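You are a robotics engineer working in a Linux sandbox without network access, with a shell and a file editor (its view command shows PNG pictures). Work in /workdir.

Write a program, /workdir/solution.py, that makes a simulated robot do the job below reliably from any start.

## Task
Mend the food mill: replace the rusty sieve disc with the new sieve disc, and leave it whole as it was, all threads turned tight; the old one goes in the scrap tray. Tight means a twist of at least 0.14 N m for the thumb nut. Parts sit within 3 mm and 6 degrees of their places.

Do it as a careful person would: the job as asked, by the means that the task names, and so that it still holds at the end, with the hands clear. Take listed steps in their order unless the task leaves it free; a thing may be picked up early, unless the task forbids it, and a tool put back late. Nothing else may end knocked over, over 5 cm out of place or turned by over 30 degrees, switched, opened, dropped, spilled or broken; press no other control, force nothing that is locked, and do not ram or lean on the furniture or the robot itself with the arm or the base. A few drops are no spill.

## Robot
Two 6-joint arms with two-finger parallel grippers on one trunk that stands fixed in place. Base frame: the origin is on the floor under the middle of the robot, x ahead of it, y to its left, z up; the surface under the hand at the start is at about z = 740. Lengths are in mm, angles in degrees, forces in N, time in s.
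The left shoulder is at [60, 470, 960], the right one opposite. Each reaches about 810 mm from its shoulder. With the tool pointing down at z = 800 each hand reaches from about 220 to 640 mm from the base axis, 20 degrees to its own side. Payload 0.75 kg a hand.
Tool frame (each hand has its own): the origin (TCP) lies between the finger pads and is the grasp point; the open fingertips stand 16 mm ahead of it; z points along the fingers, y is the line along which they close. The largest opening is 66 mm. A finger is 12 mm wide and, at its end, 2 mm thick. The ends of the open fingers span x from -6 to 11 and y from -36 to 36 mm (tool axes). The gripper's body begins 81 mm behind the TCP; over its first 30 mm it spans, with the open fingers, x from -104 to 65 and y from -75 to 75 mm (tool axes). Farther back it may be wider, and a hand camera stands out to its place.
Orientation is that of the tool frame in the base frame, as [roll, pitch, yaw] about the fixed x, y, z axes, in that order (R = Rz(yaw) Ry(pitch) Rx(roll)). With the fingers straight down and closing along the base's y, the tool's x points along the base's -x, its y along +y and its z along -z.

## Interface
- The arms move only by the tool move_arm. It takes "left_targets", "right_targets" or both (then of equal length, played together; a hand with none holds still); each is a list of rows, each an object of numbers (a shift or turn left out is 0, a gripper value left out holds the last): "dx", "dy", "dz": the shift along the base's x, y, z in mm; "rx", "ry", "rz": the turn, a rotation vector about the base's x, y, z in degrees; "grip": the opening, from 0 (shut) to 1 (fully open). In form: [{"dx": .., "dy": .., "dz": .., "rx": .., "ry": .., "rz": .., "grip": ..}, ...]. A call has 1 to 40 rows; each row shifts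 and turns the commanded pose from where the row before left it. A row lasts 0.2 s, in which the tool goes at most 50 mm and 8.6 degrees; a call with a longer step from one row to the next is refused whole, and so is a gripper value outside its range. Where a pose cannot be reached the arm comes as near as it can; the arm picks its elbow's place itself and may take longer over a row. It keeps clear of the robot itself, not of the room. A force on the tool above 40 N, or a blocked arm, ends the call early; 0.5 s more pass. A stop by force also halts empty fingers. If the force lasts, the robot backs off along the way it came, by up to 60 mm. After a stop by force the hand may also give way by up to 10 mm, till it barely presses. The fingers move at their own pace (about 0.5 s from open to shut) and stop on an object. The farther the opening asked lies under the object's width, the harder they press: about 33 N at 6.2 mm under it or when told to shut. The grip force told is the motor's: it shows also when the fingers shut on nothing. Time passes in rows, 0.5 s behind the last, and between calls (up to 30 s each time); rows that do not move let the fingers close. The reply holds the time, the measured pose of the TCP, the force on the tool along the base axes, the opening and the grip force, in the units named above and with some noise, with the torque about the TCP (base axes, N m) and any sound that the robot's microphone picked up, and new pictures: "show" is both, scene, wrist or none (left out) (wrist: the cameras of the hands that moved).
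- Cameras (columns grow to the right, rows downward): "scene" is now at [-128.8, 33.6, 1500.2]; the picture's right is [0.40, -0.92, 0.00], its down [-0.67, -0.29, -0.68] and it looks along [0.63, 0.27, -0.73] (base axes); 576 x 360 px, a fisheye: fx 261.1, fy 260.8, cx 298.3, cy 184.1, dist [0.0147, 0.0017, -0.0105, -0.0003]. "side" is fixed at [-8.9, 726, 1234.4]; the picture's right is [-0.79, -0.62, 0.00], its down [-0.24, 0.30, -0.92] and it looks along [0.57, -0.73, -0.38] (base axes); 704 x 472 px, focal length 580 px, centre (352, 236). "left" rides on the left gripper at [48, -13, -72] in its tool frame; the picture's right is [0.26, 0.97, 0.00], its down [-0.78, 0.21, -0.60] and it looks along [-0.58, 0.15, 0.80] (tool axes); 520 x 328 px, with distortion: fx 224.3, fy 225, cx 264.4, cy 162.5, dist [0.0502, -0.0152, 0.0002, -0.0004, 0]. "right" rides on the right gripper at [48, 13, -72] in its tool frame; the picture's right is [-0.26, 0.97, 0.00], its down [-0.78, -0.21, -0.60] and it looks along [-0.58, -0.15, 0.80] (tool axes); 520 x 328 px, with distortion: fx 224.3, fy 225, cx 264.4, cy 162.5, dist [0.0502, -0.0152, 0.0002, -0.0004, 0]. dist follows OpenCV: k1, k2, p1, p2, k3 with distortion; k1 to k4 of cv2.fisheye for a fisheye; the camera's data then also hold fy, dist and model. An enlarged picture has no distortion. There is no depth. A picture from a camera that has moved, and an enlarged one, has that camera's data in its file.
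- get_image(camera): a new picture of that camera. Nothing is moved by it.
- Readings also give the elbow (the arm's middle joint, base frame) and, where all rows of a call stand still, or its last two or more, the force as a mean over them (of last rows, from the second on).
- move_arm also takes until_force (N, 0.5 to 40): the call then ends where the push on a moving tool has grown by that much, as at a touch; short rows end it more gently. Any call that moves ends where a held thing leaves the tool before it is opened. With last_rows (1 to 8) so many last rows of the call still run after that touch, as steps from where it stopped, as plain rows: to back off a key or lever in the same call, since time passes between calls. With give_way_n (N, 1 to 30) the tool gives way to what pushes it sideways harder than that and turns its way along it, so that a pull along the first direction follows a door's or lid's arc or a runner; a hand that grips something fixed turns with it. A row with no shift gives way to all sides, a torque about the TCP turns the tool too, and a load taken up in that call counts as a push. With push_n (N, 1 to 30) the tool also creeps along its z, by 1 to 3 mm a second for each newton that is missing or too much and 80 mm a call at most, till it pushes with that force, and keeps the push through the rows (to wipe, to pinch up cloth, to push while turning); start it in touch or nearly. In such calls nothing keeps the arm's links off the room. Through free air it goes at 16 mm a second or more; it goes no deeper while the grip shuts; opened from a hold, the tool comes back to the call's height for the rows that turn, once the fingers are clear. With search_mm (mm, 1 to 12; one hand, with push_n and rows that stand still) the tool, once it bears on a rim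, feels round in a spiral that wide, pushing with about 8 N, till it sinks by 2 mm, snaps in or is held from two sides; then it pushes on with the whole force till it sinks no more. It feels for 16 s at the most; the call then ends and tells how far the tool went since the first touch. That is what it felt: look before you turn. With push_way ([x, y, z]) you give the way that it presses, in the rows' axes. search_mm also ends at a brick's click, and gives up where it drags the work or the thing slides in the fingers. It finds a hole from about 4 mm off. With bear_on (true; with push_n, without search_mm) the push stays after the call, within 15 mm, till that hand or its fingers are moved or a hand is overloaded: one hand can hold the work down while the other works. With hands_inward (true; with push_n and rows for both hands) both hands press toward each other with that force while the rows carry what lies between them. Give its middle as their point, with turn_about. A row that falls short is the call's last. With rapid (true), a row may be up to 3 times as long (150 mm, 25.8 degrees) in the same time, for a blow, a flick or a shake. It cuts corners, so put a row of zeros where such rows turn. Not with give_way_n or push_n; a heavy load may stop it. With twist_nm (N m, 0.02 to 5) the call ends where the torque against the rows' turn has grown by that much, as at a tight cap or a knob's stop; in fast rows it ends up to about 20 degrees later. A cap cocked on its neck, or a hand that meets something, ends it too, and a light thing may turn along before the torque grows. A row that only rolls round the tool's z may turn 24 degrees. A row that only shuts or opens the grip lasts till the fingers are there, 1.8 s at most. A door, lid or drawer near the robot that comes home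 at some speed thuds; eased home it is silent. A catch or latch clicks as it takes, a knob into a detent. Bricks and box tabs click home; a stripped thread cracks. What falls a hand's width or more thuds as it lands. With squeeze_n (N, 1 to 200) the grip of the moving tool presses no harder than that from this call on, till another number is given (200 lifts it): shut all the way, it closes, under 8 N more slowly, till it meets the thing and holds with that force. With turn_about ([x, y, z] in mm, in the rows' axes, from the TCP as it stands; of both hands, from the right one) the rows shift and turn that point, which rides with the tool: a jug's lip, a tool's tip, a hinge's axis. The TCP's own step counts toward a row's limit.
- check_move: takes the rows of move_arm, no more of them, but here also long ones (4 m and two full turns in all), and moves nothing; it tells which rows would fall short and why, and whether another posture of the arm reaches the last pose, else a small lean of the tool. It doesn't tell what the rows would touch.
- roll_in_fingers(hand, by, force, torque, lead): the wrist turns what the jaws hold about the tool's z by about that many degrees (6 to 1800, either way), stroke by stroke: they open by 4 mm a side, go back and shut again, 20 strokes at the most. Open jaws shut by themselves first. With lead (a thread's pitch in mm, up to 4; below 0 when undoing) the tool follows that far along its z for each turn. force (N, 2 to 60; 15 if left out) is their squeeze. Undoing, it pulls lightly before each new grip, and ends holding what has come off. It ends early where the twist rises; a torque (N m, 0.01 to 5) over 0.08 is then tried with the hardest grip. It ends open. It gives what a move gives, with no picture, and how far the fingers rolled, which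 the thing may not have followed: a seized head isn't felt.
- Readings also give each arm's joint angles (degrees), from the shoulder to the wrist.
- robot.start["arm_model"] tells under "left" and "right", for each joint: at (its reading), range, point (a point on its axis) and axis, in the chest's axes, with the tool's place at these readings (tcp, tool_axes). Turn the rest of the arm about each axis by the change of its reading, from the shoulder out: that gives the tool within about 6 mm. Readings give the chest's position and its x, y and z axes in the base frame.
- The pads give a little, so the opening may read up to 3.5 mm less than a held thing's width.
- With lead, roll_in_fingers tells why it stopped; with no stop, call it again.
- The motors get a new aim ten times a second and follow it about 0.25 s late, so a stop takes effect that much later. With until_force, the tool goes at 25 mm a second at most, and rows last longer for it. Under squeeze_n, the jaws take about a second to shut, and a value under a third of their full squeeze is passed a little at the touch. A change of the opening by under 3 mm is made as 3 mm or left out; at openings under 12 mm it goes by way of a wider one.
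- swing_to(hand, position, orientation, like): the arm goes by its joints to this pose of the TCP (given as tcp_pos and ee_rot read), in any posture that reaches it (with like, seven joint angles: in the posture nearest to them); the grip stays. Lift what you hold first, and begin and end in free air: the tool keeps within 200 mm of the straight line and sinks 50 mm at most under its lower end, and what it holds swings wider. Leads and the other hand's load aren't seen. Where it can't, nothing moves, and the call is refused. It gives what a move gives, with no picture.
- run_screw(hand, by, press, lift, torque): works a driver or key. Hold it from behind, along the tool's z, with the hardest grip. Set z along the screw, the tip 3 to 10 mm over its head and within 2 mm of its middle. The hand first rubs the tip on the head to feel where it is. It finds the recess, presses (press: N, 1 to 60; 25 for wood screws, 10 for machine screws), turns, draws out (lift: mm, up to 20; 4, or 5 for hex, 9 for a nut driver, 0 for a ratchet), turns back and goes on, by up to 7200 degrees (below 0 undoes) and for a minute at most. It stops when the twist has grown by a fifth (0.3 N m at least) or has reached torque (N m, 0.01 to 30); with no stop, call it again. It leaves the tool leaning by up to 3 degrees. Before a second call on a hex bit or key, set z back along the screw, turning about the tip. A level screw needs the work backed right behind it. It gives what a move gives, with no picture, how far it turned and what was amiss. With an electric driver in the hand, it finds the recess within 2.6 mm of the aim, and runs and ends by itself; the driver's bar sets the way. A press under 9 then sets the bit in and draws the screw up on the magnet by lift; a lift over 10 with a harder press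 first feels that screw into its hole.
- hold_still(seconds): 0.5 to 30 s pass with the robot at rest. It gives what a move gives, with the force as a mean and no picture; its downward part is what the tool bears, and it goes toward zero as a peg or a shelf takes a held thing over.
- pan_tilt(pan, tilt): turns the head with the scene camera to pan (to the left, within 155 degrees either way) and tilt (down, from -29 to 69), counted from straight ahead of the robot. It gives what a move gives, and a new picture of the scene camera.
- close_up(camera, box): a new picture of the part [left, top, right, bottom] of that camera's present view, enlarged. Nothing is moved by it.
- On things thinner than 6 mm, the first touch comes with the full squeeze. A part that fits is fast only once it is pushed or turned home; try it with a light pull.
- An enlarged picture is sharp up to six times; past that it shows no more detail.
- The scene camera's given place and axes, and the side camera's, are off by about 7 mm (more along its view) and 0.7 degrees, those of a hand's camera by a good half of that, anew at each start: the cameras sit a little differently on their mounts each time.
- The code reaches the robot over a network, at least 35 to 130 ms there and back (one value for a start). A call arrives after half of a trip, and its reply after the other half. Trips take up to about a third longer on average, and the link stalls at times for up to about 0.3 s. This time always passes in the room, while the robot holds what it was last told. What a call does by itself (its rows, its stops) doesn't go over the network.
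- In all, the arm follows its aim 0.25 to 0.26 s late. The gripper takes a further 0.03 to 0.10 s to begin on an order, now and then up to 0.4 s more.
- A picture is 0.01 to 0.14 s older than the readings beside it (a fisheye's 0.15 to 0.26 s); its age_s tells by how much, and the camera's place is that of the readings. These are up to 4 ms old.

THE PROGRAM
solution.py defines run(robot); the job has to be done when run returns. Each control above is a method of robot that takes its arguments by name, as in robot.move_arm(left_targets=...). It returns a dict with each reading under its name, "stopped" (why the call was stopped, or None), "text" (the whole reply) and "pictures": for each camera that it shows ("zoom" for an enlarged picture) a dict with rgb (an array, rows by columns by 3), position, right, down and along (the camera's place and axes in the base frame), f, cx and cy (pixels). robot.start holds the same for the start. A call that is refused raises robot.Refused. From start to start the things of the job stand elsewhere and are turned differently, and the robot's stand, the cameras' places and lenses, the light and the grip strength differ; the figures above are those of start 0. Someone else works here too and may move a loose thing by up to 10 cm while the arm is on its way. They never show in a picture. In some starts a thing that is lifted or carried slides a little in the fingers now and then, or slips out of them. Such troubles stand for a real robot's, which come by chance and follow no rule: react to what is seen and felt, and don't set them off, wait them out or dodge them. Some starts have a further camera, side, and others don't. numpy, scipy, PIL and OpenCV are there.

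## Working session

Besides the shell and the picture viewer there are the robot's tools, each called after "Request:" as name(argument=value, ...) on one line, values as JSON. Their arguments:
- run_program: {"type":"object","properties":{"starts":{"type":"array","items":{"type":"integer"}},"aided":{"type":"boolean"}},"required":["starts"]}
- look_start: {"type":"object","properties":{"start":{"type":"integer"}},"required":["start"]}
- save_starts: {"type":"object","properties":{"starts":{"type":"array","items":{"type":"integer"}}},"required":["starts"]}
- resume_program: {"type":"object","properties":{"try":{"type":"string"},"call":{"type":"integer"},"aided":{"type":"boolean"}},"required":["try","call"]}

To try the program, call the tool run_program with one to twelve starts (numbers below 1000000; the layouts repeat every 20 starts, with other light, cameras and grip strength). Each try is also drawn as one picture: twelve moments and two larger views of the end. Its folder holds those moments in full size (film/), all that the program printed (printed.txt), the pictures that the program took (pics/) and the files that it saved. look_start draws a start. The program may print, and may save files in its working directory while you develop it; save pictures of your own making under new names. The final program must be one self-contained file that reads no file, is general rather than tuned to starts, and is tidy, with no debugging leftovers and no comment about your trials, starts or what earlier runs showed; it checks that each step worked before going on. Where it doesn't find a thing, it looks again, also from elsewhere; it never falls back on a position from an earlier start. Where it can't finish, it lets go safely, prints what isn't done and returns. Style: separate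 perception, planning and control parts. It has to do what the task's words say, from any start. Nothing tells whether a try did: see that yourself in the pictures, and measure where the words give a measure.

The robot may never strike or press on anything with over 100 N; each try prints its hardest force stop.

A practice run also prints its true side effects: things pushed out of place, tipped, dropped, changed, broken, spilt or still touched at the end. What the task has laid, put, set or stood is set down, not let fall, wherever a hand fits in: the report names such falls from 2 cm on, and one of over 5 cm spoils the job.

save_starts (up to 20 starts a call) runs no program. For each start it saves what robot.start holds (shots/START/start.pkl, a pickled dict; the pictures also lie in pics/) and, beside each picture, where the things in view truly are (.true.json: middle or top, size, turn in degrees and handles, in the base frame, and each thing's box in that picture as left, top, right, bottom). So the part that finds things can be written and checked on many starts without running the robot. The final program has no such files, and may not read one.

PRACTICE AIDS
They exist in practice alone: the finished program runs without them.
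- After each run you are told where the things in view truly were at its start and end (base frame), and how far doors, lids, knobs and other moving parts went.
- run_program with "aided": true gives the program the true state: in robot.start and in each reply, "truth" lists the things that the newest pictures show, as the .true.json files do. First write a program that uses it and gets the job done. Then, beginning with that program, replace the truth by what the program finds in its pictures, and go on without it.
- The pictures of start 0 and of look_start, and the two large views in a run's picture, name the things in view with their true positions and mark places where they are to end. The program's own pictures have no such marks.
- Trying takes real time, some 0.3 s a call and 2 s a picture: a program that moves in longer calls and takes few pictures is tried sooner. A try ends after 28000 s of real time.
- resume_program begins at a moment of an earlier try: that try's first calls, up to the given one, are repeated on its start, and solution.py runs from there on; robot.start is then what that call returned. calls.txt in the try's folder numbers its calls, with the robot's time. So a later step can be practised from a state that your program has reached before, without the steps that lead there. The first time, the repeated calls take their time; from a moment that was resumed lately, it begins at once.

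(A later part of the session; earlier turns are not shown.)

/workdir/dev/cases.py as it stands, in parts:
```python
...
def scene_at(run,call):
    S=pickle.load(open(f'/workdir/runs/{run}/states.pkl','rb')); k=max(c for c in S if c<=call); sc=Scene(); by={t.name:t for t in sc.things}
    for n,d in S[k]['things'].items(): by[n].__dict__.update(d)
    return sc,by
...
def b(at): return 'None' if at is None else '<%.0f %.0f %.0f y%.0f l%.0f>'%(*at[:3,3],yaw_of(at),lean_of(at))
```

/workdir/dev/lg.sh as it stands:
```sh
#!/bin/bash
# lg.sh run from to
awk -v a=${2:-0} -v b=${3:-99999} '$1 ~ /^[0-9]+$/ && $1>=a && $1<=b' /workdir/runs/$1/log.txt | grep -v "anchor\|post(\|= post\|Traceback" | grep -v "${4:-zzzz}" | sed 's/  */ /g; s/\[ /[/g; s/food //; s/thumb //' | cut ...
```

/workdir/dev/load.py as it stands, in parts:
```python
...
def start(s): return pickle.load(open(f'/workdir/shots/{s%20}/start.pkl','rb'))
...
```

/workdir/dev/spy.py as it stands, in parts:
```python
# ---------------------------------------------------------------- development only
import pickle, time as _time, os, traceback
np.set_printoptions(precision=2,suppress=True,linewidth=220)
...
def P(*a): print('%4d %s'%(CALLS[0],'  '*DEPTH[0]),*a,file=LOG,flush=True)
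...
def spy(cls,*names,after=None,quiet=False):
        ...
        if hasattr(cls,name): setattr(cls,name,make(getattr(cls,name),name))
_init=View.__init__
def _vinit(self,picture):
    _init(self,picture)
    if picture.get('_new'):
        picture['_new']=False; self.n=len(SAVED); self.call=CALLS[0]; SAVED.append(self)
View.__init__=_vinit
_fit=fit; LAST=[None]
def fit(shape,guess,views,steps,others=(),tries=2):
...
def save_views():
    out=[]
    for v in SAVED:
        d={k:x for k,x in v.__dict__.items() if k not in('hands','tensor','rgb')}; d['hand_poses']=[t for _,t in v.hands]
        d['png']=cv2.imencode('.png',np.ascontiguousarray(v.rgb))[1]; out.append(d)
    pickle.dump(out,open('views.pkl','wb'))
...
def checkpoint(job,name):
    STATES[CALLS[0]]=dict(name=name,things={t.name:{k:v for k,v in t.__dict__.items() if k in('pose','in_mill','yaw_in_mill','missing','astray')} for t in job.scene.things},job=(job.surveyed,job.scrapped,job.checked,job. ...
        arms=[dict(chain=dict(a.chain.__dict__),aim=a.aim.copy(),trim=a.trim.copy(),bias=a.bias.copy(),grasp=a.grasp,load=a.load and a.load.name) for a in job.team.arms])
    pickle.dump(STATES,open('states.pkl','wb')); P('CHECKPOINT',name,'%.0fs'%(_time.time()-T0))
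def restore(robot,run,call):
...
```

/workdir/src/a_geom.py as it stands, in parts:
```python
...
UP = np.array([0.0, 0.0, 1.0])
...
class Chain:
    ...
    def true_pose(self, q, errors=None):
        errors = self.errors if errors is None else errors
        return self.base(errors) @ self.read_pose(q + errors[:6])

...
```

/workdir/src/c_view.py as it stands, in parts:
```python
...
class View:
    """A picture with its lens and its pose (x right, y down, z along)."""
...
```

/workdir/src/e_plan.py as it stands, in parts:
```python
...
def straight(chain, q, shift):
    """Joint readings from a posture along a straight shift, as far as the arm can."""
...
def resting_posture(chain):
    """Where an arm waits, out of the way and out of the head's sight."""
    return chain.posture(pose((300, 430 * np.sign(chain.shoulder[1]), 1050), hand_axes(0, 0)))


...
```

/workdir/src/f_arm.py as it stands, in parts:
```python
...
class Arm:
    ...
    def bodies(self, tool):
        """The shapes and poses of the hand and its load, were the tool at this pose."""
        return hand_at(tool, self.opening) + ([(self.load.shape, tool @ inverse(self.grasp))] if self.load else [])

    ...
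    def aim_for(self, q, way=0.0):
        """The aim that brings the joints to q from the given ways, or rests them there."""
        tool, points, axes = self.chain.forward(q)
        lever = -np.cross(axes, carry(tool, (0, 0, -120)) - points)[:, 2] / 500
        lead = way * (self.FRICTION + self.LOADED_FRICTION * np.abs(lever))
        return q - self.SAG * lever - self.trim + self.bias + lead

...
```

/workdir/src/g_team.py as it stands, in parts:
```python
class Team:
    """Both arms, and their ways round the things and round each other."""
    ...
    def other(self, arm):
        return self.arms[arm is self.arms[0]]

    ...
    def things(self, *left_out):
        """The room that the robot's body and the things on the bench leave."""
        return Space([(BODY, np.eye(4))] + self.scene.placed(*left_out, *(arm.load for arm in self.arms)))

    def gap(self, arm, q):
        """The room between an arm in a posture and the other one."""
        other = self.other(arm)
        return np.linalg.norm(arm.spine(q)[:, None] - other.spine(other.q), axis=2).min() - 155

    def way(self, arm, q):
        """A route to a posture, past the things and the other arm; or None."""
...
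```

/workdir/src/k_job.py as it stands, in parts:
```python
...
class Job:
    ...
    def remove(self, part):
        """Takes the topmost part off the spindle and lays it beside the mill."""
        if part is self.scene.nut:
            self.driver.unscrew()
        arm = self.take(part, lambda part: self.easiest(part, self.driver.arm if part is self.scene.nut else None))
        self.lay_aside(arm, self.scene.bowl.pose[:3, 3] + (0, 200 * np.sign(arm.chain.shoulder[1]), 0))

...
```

Request:
run_program(starts=[0,2,4,12,15,21,23,25,26,27,28,29], aided=true)

```text
start 0: the program ran to its end; ended at 1616 s after 865 calls; force stops 0; side effects: none; picture: runs/039_start0/film.png
truly, at the start (base frame, mm): food mill bowl middle [439.0, -46.0, 821.0], turned -48.0 degrees; sieve disc middle [534.0, -342.0, 753.0], turned 177.0 degrees; mill paddle middle [475.0, -92.0, 821.0], turned -48.0 degrees; mill bridge middle [467.0, -83.0, 843.0], turned -48.0 degrees; mill crank middle [468.0, -112.0, 883.0], turned -88.0 degrees; thumb nut middle [467.0, -83.0, 894.0], turned -48.0 degrees; rusty sieve disc middle [467.0, -83.0, 786.0], turned -48.0 degrees; scrap tray top [525.0, 295.0, 744.0], turned -90.0 degrees
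truly, at the end (base frame, mm): food mill bowl middle [441.0, -53.0, 821.0], turned -54.0 degrees; sieve disc middle [465.0, -93.0, 786.0], turned -172.0 degrees; mill paddle middle [472.0, -102.0, 821.0], turned -53.0 degrees; mill bridge middle [465.0, -94.0, 843.0], turned -54.0 degrees; mill crank middle [463.0, -122.0, 883.0], turned -94.0 degrees; thumb nut middle [465.0, -93.0, 894.0], turned 90.0 degrees; rusty sieve disc middle [527.0, 295.0, 757.0], turned 17.0 degrees; scrap tray top [525.0, 295.0, 744.0], turned -90.0 degrees; scrap tray middle [525.0, 295.0, 752.0], turned -90.0 degrees
DONE {'rusty disc': 1}

start 2: the program ran to its end; ended at 1485 s after 785 calls; force stops 0; side effects: none; picture: runs/039_start2/film.png
truly, at the start (base frame, mm): food mill bowl middle [430.0, -99.0, 821.0], turned -128.0 degrees; sieve disc middle [538.0, -382.0, 753.0], turned 34.0 degrees; mill paddle middle [391.0, -142.0, 821.0], turned -128.0 degrees; mill bridge middle [398.0, -133.0, 843.0], turned -128.0 degrees; mill crank middle [370.0, -139.0, 883.0], turned -168.0 degrees; thumb nut middle [398.0, -133.0, 894.0], turned -128.0 degrees; rusty sieve disc middle [398.0, -133.0, 786.0], turned -128.0 degrees; scrap tray top [525.0, 245.0, 744.0], turned -90.0 degrees; scrap tray middle [525.0, 245.0, 752.0], turned -90.0 degrees
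truly, at the end (base frame, mm): food mill bowl middle [429.0, -106.0, 821.0], turned -130.0 degrees; sieve disc middle [395.0, -138.0, 786.0], turned 66.0 degrees; mill paddle middle [388.0, -148.0, 821.0], turned -129.0 degrees; mill bridge middle [395.0, -139.0, 843.0], turned -130.0 degrees; mill crank middle [367.0, -143.0, 883.0], turned -172.0 degrees; thumb nut middle [395.0, -138.0, 894.0], turned -136.0 degrees; rusty sieve disc middle [528.0, 245.0, 757.0], turned -56.0 degrees; scrap tray top [525.0, 245.0, 744.0], turned -90.0 degrees; scrap tray middle [525.0, 245.0, 752.0], turned -90.0 degrees
DONE {'rusty disc': 1}

start 4: the program ran to its end; ended at 1408 s after 747 calls; force stops 0; side effects: none; picture: runs/039_start4/film.png
truly, at the start (base frame, mm): food mill bowl middle [365.0, 0.0, 821.0], turned -65.0 degrees; sieve disc middle [476.0, -279.0, 753.0], turned -96.0 degrees; mill paddle middle [386.0, -54.0, 821.0], turned -65.0 degrees; mill bridge middle [381.0, -43.0, 843.0], turned -65.0 degrees; mill crank middle [374.0, -71.0, 883.0], turned -105.0 degrees; thumb nut middle [381.0, -43.0, 894.0], turned -65.0 degrees; rusty sieve disc middle [381.0, -43.0, 786.0], turned -65.0 degrees; scrap tray top [425.0, 295.0, 744.0], turned -90.0 degrees; scrap tray middle [425.0, 295.0, 752.0], turned -90.0 degrees
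truly, at the end (base frame, mm): food mill bowl middle [365.0, -8.0, 821.0], turned -70.0 degrees; sieve disc middle [378.0, -53.0, 786.0], turned 160.0 degrees; mill paddle middle [382.0, -64.0, 821.0], turned -68.0 degrees; mill bridge middle [377.0, -52.0, 843.0], turned -70.0 degrees; mill crank middle [370.0, -81.0, 883.0], turned -105.0 degrees; thumb nut middle [377.0, -53.0, 894.0], turned 89.0 degrees; rusty sieve disc middle [425.0, 295.0, 757.0], turned 65.0 degrees; scrap tray top [425.0, 295.0, 744.0], turned -90.0 degrees; leaflet middle [645.0, 79.0, 873.0], turned -91.0 degrees; scrap tray middle [425.0, 295.0, 752.0], turned -90.0 degrees
FAILED there is no clear way for the left arm ['check the mill']
~~~~~~^^
  File "solution.py", line 2429, in g
    try: r=f(self,*a,**k)
           ~^^^^^^^^^^^^^
  File "solution.py", line 2390, in empty_hands
    self.team.rest()
    ~~~~~~~~~~~~~~^^
  File "solution.py", line 1733, in rest
    self.retire(arm)
    ~~~~~~~~~~~^^^^^
  File "solution.py", line 1729, in retire
    self.go(arm, self.way(arm, resting_posture(arm.chain)))
    ~~~~~~~^^^^^^^^^^^^^^^^^^^^^^^^^^^^^^^^^^^^^^^^^^^^^^^^
  File "solution.py", line 1723, in go
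    raise Trouble(f"there is no clear way for the {arm.side} arm")
<run_path>.Trouble: there is no clear way for the left arm

start 12: the simulator could not run this start; take another

start 15: the simulator could not run this start; take another

start 21: the simulator could not run this start; take another

start 23: the program ran to its end; ended at 1761 s after 942 calls; force stops 0; side effects: none; picture: runs/039_start23/film.png
truly, at the start (base frame, mm): food mill bowl middle [392.0, -95.0, 821.0], turned -116.0 degrees; sieve disc middle [369.0, -344.0, 753.0], turned -85.0 degrees; mill paddle middle [363.0, -145.0, 821.0], turned -116.0 degrees; mill bridge middle [368.0, -135.0, 843.0], turned -116.0 degrees; mill crank middle [342.0, -147.0, 883.0], turned -156.0 degrees; thumb nut middle [368.0, -135.0, 894.0], turned -116.0 degrees; rusty sieve disc middle [368.0, -135.0, 786.0], turned -116.0 degrees; scrap tray top [525.0, 195.0, 744.0], turned -90.0 degrees; scrap tray middle [525.0, 195.0, 752.0], turned -90.0 degrees
truly, at the end (base frame, mm): food mill bowl middle [395.0, -113.0, 821.0], turned -123.0 degrees; sieve disc middle [367.0, -150.0, 786.0], turned -54.0 degrees; mill paddle middle [361.0, -160.0, 821.0], turned -120.0 degrees; mill bridge middle [367.0, -149.0, 843.0], turned -123.0 degrees; mill crank middle [340.0, -160.0, 883.0], turned -160.0 degrees; thumb nut middle [367.0, -150.0, 894.0], turned -74.0 degrees; rusty sieve disc middle [527.0, 194.0, 757.0], turned -147.0 degrees; scrap tray top [525.0, 195.0, 744.0], turned -90.0 degrees; scrap tray middle [525.0, 195.0, 752.0], turned -90.0 degrees
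DONE {'food mill': 1}

start 25: the simulator could not run this start; take another

start 26: the simulator could not run this start; take another

start 27: the program ran to its end; ended at 640 s after 317 calls; force stops 0; side effects: fm sieve old is still touched; picture: runs/039_start27/film.png
truly, at the start (base frame, mm): food mill bowl middle [381.0, -92.0, 821.0], turned -103.0 degrees; sieve disc middle [393.0, -417.0, 753.0], turned -165.0 degrees; mill paddle middle [365.0, -148.0, 821.0], turned -103.0 degrees; mill bridge middle [367.0, -136.0, 843.0], turned -103.0 degrees; mill crank middle [345.0, -154.0, 883.0], turned -142.0 degrees; thumb nut middle [367.0, -136.0, 894.0], turned -103.0 degrees; rusty sieve disc middle [367.0, -136.0, 786.0], turned -103.0 degrees; scrap tray top [425.0, 195.0, 744.0], turned -90.0 degrees; scrap tray middle [425.0, 195.0, 752.0], turned -90.0 degrees; leaflet middle [690.0, -67.0, 873.0], turned -90.0 degrees
truly, at the end (base frame, mm): food mill bowl middle [379.0, -92.0, 821.0], turned -102.0 degrees; sieve disc middle [393.0, -417.0, 753.0], turned -165.0 degrees; mill paddle middle [280.0, -315.0, 784.0], turned -133.0 degrees; mill bridge middle [544.0, -391.0, 751.0], turned 138.0 degrees; mill crank middle [458.0, -542.0, 759.0], turned 158.0 degrees; thumb nut middle [425.0, -287.0, 748.0], turned 135.0 degrees; rusty sieve disc middle [314.0, 34.0, 796.0], turned 174.0 degrees; scrap tray top [425.0, 195.0, 744.0], turned -90.0 degrees; scrap tray middle [425.0, 195.0, 752.0], turned -90.0 degrees; leaflet middle [690.0, -67.0, 873.0], turned -90.0 degrees
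FAILED there is no clear way for the left arm ['put the rusty disc in the scrap tray', 'put on the new disc', 'put on the paddle', 'put on the bridge', 'put on the crank', 'put on the thumb nut', 'turn the thumb nut tight', 'check the mill']
ndler.put_down(arm, at)
    ~~~~~~~~~~~~~~~~~~~~~^^^^^^^^^
  File "solution.py", line 2429, in g
    try: r=f(self,*a,**k)
           ~^^^^^^^^^^^^^
  File "solution.py", line 1972, in put_down
    self.team.travel(arm, arm.chain.posture(raised(at @ arm.grasp, HOVER)))
    ~~~~~~~~~~~~~~~~^^^^^^^^^^^^^^^^^^^^^^^^^^^^^^^^^^^^^^^^^^^^^^^^^^^^^^^
  File "solution.py", line 1719, in travel
    self.go(arm, path)
    ~~~~~~~^^^^^^^^^^^
  File "solution.py", line 1723, in go
    raise Trouble(f"there is no clear way for the {arm.side} arm")
<run_path>.Trouble: there is no clear way for the left arm

start 28: the program ran to its end; ended at 2008 s after 1071 calls; force stops 0; side effects: none; picture: runs/039_start28/film.png
truly, at the start (base frame, mm): food mill bowl middle [366.0, -112.0, 821.0], turned -82.0 degrees; sieve disc middle [295.0, -369.0, 753.0], turned -27.0 degrees; mill paddle middle [370.0, -170.0, 821.0], turned -82.0 degrees; mill bridge middle [368.0, -158.0, 843.0], turned -82.0 degrees; mill crank middle [353.0, -183.0, 883.0], turned -122.0 degrees; thumb nut middle [368.0, -158.0, 894.0], turned -82.0 degrees; rusty sieve disc middle [368.0, -158.0, 786.0], turned -82.0 degrees; scrap tray top [475.0, 195.0, 744.0], turned -90.0 degrees; scrap tray middle [475.0, 195.0, 752.0], turned -90.0 degrees
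truly, at the end (base frame, mm): food mill bowl middle [365.0, -118.0, 821.0], turned -84.0 degrees; sieve disc middle [365.0, -164.0, 786.0], turned 160.0 degrees; mill paddle middle [366.0, -177.0, 821.0], turned -88.0 degrees; mill bridge middle [366.0, -164.0, 843.0], turned -84.0 degrees; mill crank middle [349.0, -188.0, 883.0], turned -125.0 degrees; thumb nut middle [365.0, -164.0, 894.0], turned -77.0 degrees; rusty sieve disc middle [477.0, 193.0, 757.0], turned 44.0 degrees; scrap tray top [475.0, 195.0, 744.0], turned -90.0 degrees; scrap tray middle [475.0, 195.0, 752.0], turned -90.0 degrees
DONE {}

start 29: the program ran to its end; ended at 2000 s after 1001 calls; force stops 0; side effects: none; picture: runs/039_start29/film.png
truly, at the start (base frame, mm): food mill bowl middle [413.0, 56.0, 821.0], turned -91.0 degrees; sieve disc middle [423.0, -216.0, 753.0], turned 178.0 degrees; mill paddle middle [408.0, -2.0, 821.0], turned -91.0 degrees; mill bridge middle [408.0, 9.0, 843.0], turned -91.0 degrees; mill crank middle [390.0, -12.0, 883.0], turned -131.0 degrees; thumb nut middle [408.0, 9.0, 894.0], turned -91.0 degrees; rusty sieve disc middle [408.0, 9.0, 786.0], turned -91.0 degrees; scrap tray top [425.0, 295.0, 744.0], turned -90.0 degrees; scrap tray middle [425.0, 295.0, 752.0], turned -90.0 degrees; leaflet middle [664.0, 68.0, 873.0], turned -85.0 degrees
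truly, at the end (base frame, mm): food mill bowl middle [404.0, 15.0, 821.0], turned -113.0 degrees; sieve disc middle [383.0, -26.0, 786.0], turned 76.0 degrees; mill paddle middle [379.0, -37.0, 821.0], turned -111.0 degrees; mill bridge middle [383.0, -27.0, 843.0], turned -113.0 degrees; mill crank middle [357.0, -38.0, 883.0], turned -156.0 degrees; thumb nut middle [383.0, -27.0, 894.0], turned -141.0 degrees; rusty sieve disc middle [428.0, 295.0, 757.0], turned 21.0 degrees; scrap tray top [425.0, 295.0, 744.0], turned -90.0 degrees; scrap tray middle [425.0, 295.0, 752.0], turned -90.0 degrees
DONE {'food mill': 1}
```

```bash
cd /workdir; ls runs | grep 039; for s in 12 15 21 25 26; do ls runs/039_start$s 2>/dev/null | head -5; done; grep -n "!!\|SHORT\|STOP\|FOUND" runs/039_*/log.txt | cut -c1-200 | head -60; free -g | head -2
```

```text
039_start0
039_start12
039_start15
039_start2
039_start21
039_start23
039_start25
039_start26
039_start27
039_start28
039_start29
039_start4
log.txt
pics
printed.txt
solution.py
states.pkl
log.txt
pics
printed.txt
solution.py
states.pkl
log.txt
pics
printed.txt
solution.py
states.pkl
log.txt
pics
printed.txt
solution.py
states.pkl
log.txt
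pics
printed.txt
solution.py
states.pkl
runs/039_start0/log.txt:292: 337        !! locate Lost [the rusty disc is not where it was]
runs/039_start0/log.txt:293: 337      !! pick Lost [the rusty disc is not where it was]
runs/039_start0/log.txt:294: 337    !! take Lost [the rusty disc is not where it was]
runs/039_start0/log.txt:295: 337  !! scrap Lost [the rusty disc is not where it was]
runs/039_start0/log.txt:307: 346  FOUND rusty disc <307.3 -102.2 739.4 y-97.8 l0.0> mid [ 307.31 -102.23  752.52] astray False in_mill False  T: bowl [440, -51, 821] y-53.0 t0; rusty [311, -106, 753] 
runs/039_start15/log.txt:325: 335        !! locate Lost [the new disc is not where it was]
runs/039_start15/log.txt:326: 335      !! pick Lost [the new disc is not where it was]
runs/039_start15/log.txt:327: 335    !! take Lost [the new disc is not where it was]
runs/039_start15/log.txt:328: 335  !! install Lost [the new disc is not where it was]
runs/039_start15/log.txt:340: 345  FOUND new disc <267.6 -474.6 739.5 y-0.0 l0.0> mid [ 267.63 -474.57  752.67] astray False in_mill False  T: bowl [364, -109, 821] y-88.0 t0; disc [265, -481, 753] y-
runs/039_start2/log.txt:296: 308        !! locate Lost [the rusty disc is not where it was]
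runs/039_start2/log.txt:297: 308      !! pick Lost [the rusty disc is not where it was]
runs/039_start2/log.txt:298: 308    !! take Lost [the rusty disc is not where it was]
runs/039_start2/log.txt:299: 308  !! scrap Lost [the rusty disc is not where it was]
runs/039_start2/log.txt:312: 320  FOUND rusty disc <351.8 94.8 739.7 y166.1 l0.0> mid [351.85  94.76 752.82] astray False in_mill False  T: bowl [428, -101, 821] y-128.0 t0; rusty [364, 86, 753] y176.
runs/039_start23/log.txt:537: 501      !! align Lost [the food mill is not where it was]
runs/039_start23/log.txt:538: 501    !! thread_on Lost [the food mill is not where it was]
runs/039_start23/log.txt:539: 501  !! install Lost [the food mill is not where it was]
runs/039_start23/log.txt:548: 506  FOUND food mill <358.2 -138.9 740.0 y-115.9 l0.0> mid [381.38 -99.58 821.4 ] astray False in_mill False  T: bowl [390, -99, 821] y-116.0 t0
runs/039_start27/log.txt:295: 317    !! put_down Trouble [there is no clear way for the left arm]
runs/039_start27/log.txt:296: 317  !! scrap Trouble [there is no clear way for the left arm]
runs/039_start27/log.txt:301: 317      !! put_down Trouble [there is no clear way for the left arm]
runs/039_start27/log.txt:302: 317    !! lay_aside Trouble [there is no clear way for the left arm]
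runs/039_start27/log.txt:303: 317  !! empty_hands Trouble [there is no clear way for the left arm]
runs/039_start27/log.txt:367: 317      !! put_down Trouble [there is no clear way for the left arm]
runs/039_start27/log.txt:368: 317    !! lay_aside Trouble [there is no clear way for the left arm]
runs/039_start27/log.txt:369: 317  !! empty_hands Trouble [there is no clear way for the left arm]
runs/039_start28/log.txt:266: 296      !! put_down Trouble [there is no clear way for the right arm]
runs/039_start28/log.txt:267: 296    !! lay_aside Trouble [there is no clear way for the right arm]
runs/039_start28/log.txt:268: 296  !! scrap Trouble [there is no clear way for the right arm]
runs/039_start28/log.txt:289: 310  FOUND food mill <371.6 -166.6 740.0 y-82.6 l0.0> mid [ 369.33 -121.04  821.4 ] astray False in_mill False  T: bowl [366, -114, 821] y-82.0 t0
runs/039_start28/log.txt:937: 890        STOP move_arm stopped in row 4 (right hand): the torque grew by the amount asked; the commanded pose is now the measured one
runs/039_start29/log.txt:183: 280        STOP move_arm stopped in row 9 (left hand): the held thing left the tool; the commanded pose is now the measured one
runs/039_start29/log.txt:188: 284      !! measure Lost [the food mill is not where it was]
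runs/039_start29/log.txt:189: 284    !! unscrew Lost [the food mill is not where it was]
runs/039_start29/log.txt:190: 284  !! remove Lost [the food mill is not where it was]
runs/039_start29/log.txt:200: 293  FOUND food mill <385.6 -21.6 740.0 y-105.1 l0.0> mid [400.92  21.35 821.4 ] astray False in_mill False  T: bowl [400, 29, 821] y-104.0 t0
runs/039_start4/log.txt:734: 747    !! inspect Trouble [there is no clear way for the left arm]
runs/039_start4/log.txt:735: 747  !! check Trouble [there is no clear way for the left arm]
runs/039_start4/log.txt:738: 747  !! empty_hands Trouble [there is no clear way for the left arm]
runs/039_start4/log.txt:798: 747  !! empty_hands Trouble [there is no clear way for the left arm]
               total        used        free      shared  buff/cache   available
Mem:               3           0           3           0           0           3
```

```bash
cd /workdir; for s in 12 15 21 25 26; do echo == $s; grep CHECKPOINT runs/039_start$s/log.txt | tail -1; tail -2 runs/039_start$s/log.txt | cut -c1-160; cat runs/039_start$s/printed.txt | tail -3; done; for s in 0 2 4 23 27 28 29; do tail -1 runs/039_start$s/log.txt; done; ls -la --time-style=full-iso runs/039_*/log.txt runs/039_*/solution.py | awk '{print $7,$9}' | cut -c1-8,19-; df -h /workdir | tail -1; du -sh runs
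```

```text
== 12
 607  CHECKPOINT next: put on the new disc 651s
 627    lay_aside(right, [300.   0. 740.], function)
 627      put_down(right, <438.0 40.0 740.0 y-106.3 l0.0>)
== 15
 601  CHECKPOINT next: put on the new disc 671s
 621        refit(new disc, [V126,V127], arr) -> True s0.54 d[-0.32  0.11  0.46 -0.31  0.14  0.  ] <357.5 -145.8 929.0 y-106.5 l0.1>
 627        settle(right, <361.7 -149.7 962.5 y-26.7 l153.1>) -> 2.98 [-1.02 -0.62 -0.36 -0.17  0.19 -0.05]
== 21
 623  CHECKPOINT next: put on the bridge 686s
 667        refit(food mill, [V125,V126], arr) -> True s0.61 d[-0.01  0.01  0.    0.    0.   -0.05] <361.5 -42.9 740.0 y-122.5 l0.0>
 667        refit(bridge, [V125,V126], arr) -> True s0.66 d[-0.37  0.33  0.24  0.15 -0.08  0.21] <360.4 -43.6 868.6 y-122.4 l0.1>
== 25
 676  CHECKPOINT next: put on the thumb nut 709s
 700        refit(thumb nut, [V134], arr) -> True s0.67 d[ 1.46  0.74 -1.5   1.89 -1.99  0.  ] <435.3 -101.6 929.8 y146.2 l3.9>
 700      = feel_grip True 
== 26
 585  CHECKPOINT next: put on the thumb nut 679s
 602        refit(thumb nut, [V120], arr) -> True s0.69 d[ 2.54  0.28 -1.54  0.73 -3.15 -0.  ] <373.6 -150.0 924.7 y-171.6 l2.9>
 602      = feel_grip True 
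 865  END 2817s
 785  END 2815s
 747  END 2786s
 942  END 2943s
 317  END 503s
1071  END 3034s
1001  END 3077s
13:51:32 runs/039_start0/log.txt
13:04:33 runs/039_start0/solution.py
13:47:33 runs/039_start12/log.txt
13:05:03 runs/039_start12/solution.py
13:16:10 runs/039_start15/log.txt
13:04:33 runs/039_start15/solution.py
13:51:59 runs/039_start2/log.txt
13:05:02 runs/039_start2/solution.py
13:47:33 runs/039_start21/log.txt
13:04:03 runs/039_start21/solution.py
13:53:07 runs/039_start23/log.txt
13:04:03 runs/039_start23/solution.py
13:35:03 runs/039_start25/log.txt
13:04:02 runs/039_start25/solution.py
13:47:32 runs/039_start26/log.txt
13:04:32 runs/039_start26/solution.py
13:12:58 runs/039_start27/log.txt
13:04:33 runs/039_start27/solution.py
13:54:36 runs/039_start28/log.txt
13:04:02 runs/039_start28/solution.py
13:56:22 runs/039_start29/log.txt
13:05:03 runs/039_start29/solution.py
13:51:30 runs/039_start4/log.txt
13:05:02 runs/039_start4/solution.py
/dev/vda        252G  6.4G   75G   8% /
4.9G	runs
```

```bash
cd /workdir/dev; python - <<'EOF'
t=open('/workdir/dev/spy.py').read()
t=t.replace("self.call=CALLS[0]; SAVED.append(self)","""self.call=CALLS[0]; SAVED.append(self)
        if len(SAVED)>8: SAVED[-9].tensor=None
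        if len(SAVED)>32: stow(SAVED[-33])""")
t=t.replace("_init=View.__init__","""def stow(v):
    if v.rgb is not None:
        os.makedirs('v',exist_ok=True); cv2.imwrite('v%03d.jpg'%v.n,np.ascontiguousarray(v.rgb),[cv2.IMWRITE_JPEG_QUALITY,97,cv2.IMWRITE_JPEG_SAMPLING_FACTOR,cv2.IMWRITE_JPEG_SAMPLING_FACTOR_444]); v.png=np.fromfile('v%03d.jpg'%v.n,np.uint8); os.remove('v%03d.jpg'%v.n); v.rgb=v.tensor=None
_init=View.__init__""".replace("os.makedirs('v',exist_ok=True); cv2.imwrite('v%03d.jpg'%v.n,np.ascontiguousarray(v.rgb),[cv2.IMWRITE_JPEG_QUALITY,97,cv2.IMWRITE_JPEG_SAMPLING_FACTOR,cv2.IMWRITE_JPEG_SAMPLING_FACTOR_444]); v.png=np.fromfile('v%03d.jpg'%v.n,np.uint8); os.remove('v%03d.jpg'%v.n)","v.png=cv2.imencode('.jpg',np.ascontiguousarray(v.rgb),[cv2.IMWRITE_JPEG_QUALITY,97,cv2.IMWRITE_JPEG_SAMPLING_FACTOR,cv2.IMWRITE_JPEG_SAMPLING_FACTOR_444])[1]"))
t=t.replace("""        d={k:x for k,x in v.__dict__.items() if k not in('hands','tensor','rgb')}; d['hand_poses']=[t for _,t in v.hands]
        d['png']=cv2.imencode('.png',np.ascontiguousarray(v.rgb))[1]; out.append(d)""","""        stow(v); d={k:x for k,x in v.__dict__.items() if k not in('hands','tensor','rgb')}; d['hand_poses']=[t for _,t in v.hands]; out.append(d)""")
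t=t.replace("aim=a.aim.copy(),","aim=a.aim.copy(),q=a.q.copy(),opening=a.opening,")
t=t.replace("P('CHECKPOINT',name,'%.0fs'%(_time.time()-T0))","P('CHECKPOINT',name,'%.0fs'%(_time.time()-T0),'%dMB'%(resource.getrusage(0).ru_maxrss/1024))").replace("import pickle, time","import resource, pickle, time")
open('/workdir/dev/spy.py','w').write(t)
EOF
cat > offline.py <<'EOF'
from cases import *
def team_at(run,call):
    S=pickle.load(open(f'/workdir/runs/{run}/states.pkl','rb')); st=S[max(c for c in S if c<=call)]
    sc,by=scene_at(run,call); r=type('R',(),{})(); r.start=start(int(run.split('start')[1])); T=Team(r,sc)
    for a,d in zip(T.arms,st['arms']):
        a.chain.__dict__.update(d['chain']); a.trim=d['trim']; a.q=d.get('q',d['aim']-(a.aim_for(d['aim'])-d['aim'])); a.load=by.get(d['load']); a.grasp=d['grasp']; a.opening=d.get('opening',a.load.width if a.load else 42)
    return T,sc
EOF
cat > t_a.py <<'EOF'
from offline import *
for run,call,i in [('039_start27',317,1),('039_start4',747,1)]:
    T,sc=team_at(run,call); a=T.arms[i]; o=T.other(a); print(run,b(a.tool),a.q,b(o.tool),'gap',T.gap(a,a.q))
    sp=T.things(); q=resting_posture(a.chain)
    def room(j): return min(sp.room(a.bodies(a.chain.true_pose(j)),26),T.gap(a,j))
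    print('room',room(a.q),room(q),'chain room',a.chain.room(a.q))
    for h in (40,100,200): print([round(room(x)) for x in straight(a.chain,a.q,h*UP)])
    print(T.way(a,q) is not None)
EOF
python t_a.py; W=170 ./lg.sh 039_start27 300 317 'settle|anchor' | tail -22;  W=170 ./lg.sh 039_start4 735 747 'settle|anchor' | head -30
```

```text
039_start27 <298 42 808 y175 l154> [ 70.06  35.67  92.33 -38.31  45.61  87.69] <300 -430 1051 y-180 l180> gap 335.9508072295685
room 22.769195176962874 26 chain room 29.334244055440365
[23, 21, 21]
[23, 21, 21, 23, 26, 26]
[23, 21, 21, 23, 26, 26, 26, 26, 26, 26, 26]
False
039_start4 <178 -10 1002 y166 l141> [ 88.04  20.04  82.11 -36.5   67.75  85.53] <359 -39 939 y9 l180> gap 31.52910264077053
room 26 26 chain room 44.962882540339656
[26, 26, 26]
[26, 26, 26, 21, 12, 4]
[26, 26, 26, 21, 12, 4, -1, -4, -4, -2, 3]
False
 317 lift(left) -> None F[1. -1.2 -1.9]
 317 = take left T: bowl [379, -92, 821] y-102.0 t0; disc [393, -417, 753] y-165.0 t0; rusty [314, 34, 796] y174.0 t0
 317 put_down(left, <408.7 204.4 744.0 y71.0 l0.0>, scrap tray)
 317 !! put_down Trouble [there is no clear way for the left arm]
 317 !! scrap Trouble [there is no clear way for the left arm]
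 317 empty_hands()
 317 clear_hands()
 317 lay_aside(left, [297.25 42.68 805.45])
 317 put_down(left, <298.0 40.0 740.0 y88.7 l0.0>)
 317 !! put_down Trouble [there is no clear way for the left arm]
 317 !! lay_aside Trouble [there is no clear way for the left arm]
 317 !! empty_hands Trouble [there is no clear way for the left arm]
 317 FAILED there is no clear way for the left arm
 317 CHECKPOINT failed 487s
 317 empty_hands()
 317 clear_hands()
 317 lay_aside(left, [297.25 42.68 805.45])
 317 put_down(left, <298.0 40.0 740.0 y88.7 l0.0>)
 317 !! put_down Trouble [there is no clear way for the left arm]
 317 !! lay_aside Trouble [there is no clear way for the left arm]
 317 !! empty_hands Trouble [there is no clear way for the left arm]
 317 END 503s
 738 settle(right, <360.2 -39.6 905.3 y30.0 l180.0>) -> 0.54 [-0.01 0.27 0.46 -0.06 0.08 -0.06]
 739 grip(right, 0, 30) -> 29.00 F[0.8 1.6 1.5]
 740 press(right, 12.00) -> None F[4.1 4. 16.5]
 740 creep(-100)
 741 turn_to(197.98, 6) -> True az198.5 F[2.2 3.4 12.6] Tz0.09
 742 turn_to(186.53, 6) -> True az188.5 F[3.9 4.2 12. ] Tz0.49
 743 turn_to(186.49, 6) -> True az188.4 F[3.7 3.8 12.5] Tz0.45
 743 = creep True 
 745 grip(right, 41.90) -> 42.20 F[2.6 4.3 0.4]
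 746 refit(mill, [V133], arr) -> True s0.69 d[-0.31 -0.58 0. 0. 0. 0.17] <359.8 -40.3 740.0 y-67.8 l0.0>
 746 refit(nut, [V133], arr) -> True s0.63 d[0.07 -0.04 0.17 0. 0. 0. ] <359.9 -40.3 886.0 y152.2 l0.0>
 746 measure() -> 0.01 T: bowl [365, -8, 821] y-70.0 t0; crank [370, -81, 883] y-105.0 t3; nut [377, -53, 894] y89.0 t0
 747 CHECKPOINT next: check the mill 2782s
 747 SEATS {'new disc': [0.7, -0.8, 0.5, 0.0], 'paddle': [1.2, -0.1, 0.5, -0.0], 'bridge': [1.4, -0.3, 0.8, -0.2], 'crank': [1.0, -0.9, 3.5, -0.4], 'nut': [0.1, 0.0, 0.0,
 747 check()
 747 inspect(mill, [40,55,70])
 747 !! inspect Trouble [there is no clear way for the left arm]
 747 !! check Trouble [there is no clear way for the left arm]
 747 empty_hands()
 747 clear_hands()
 747 !! empty_hands Trouble [there is no clear way for the left arm]
 747 FAILED there is no clear way for the left arm
 747 CHECKPOINT failed 2784s
 747 empty_hands()
 747 clear_hands()
 747 !! empty_hands Trouble [there is no clear way for the left arm]
 747 END 2786s
```

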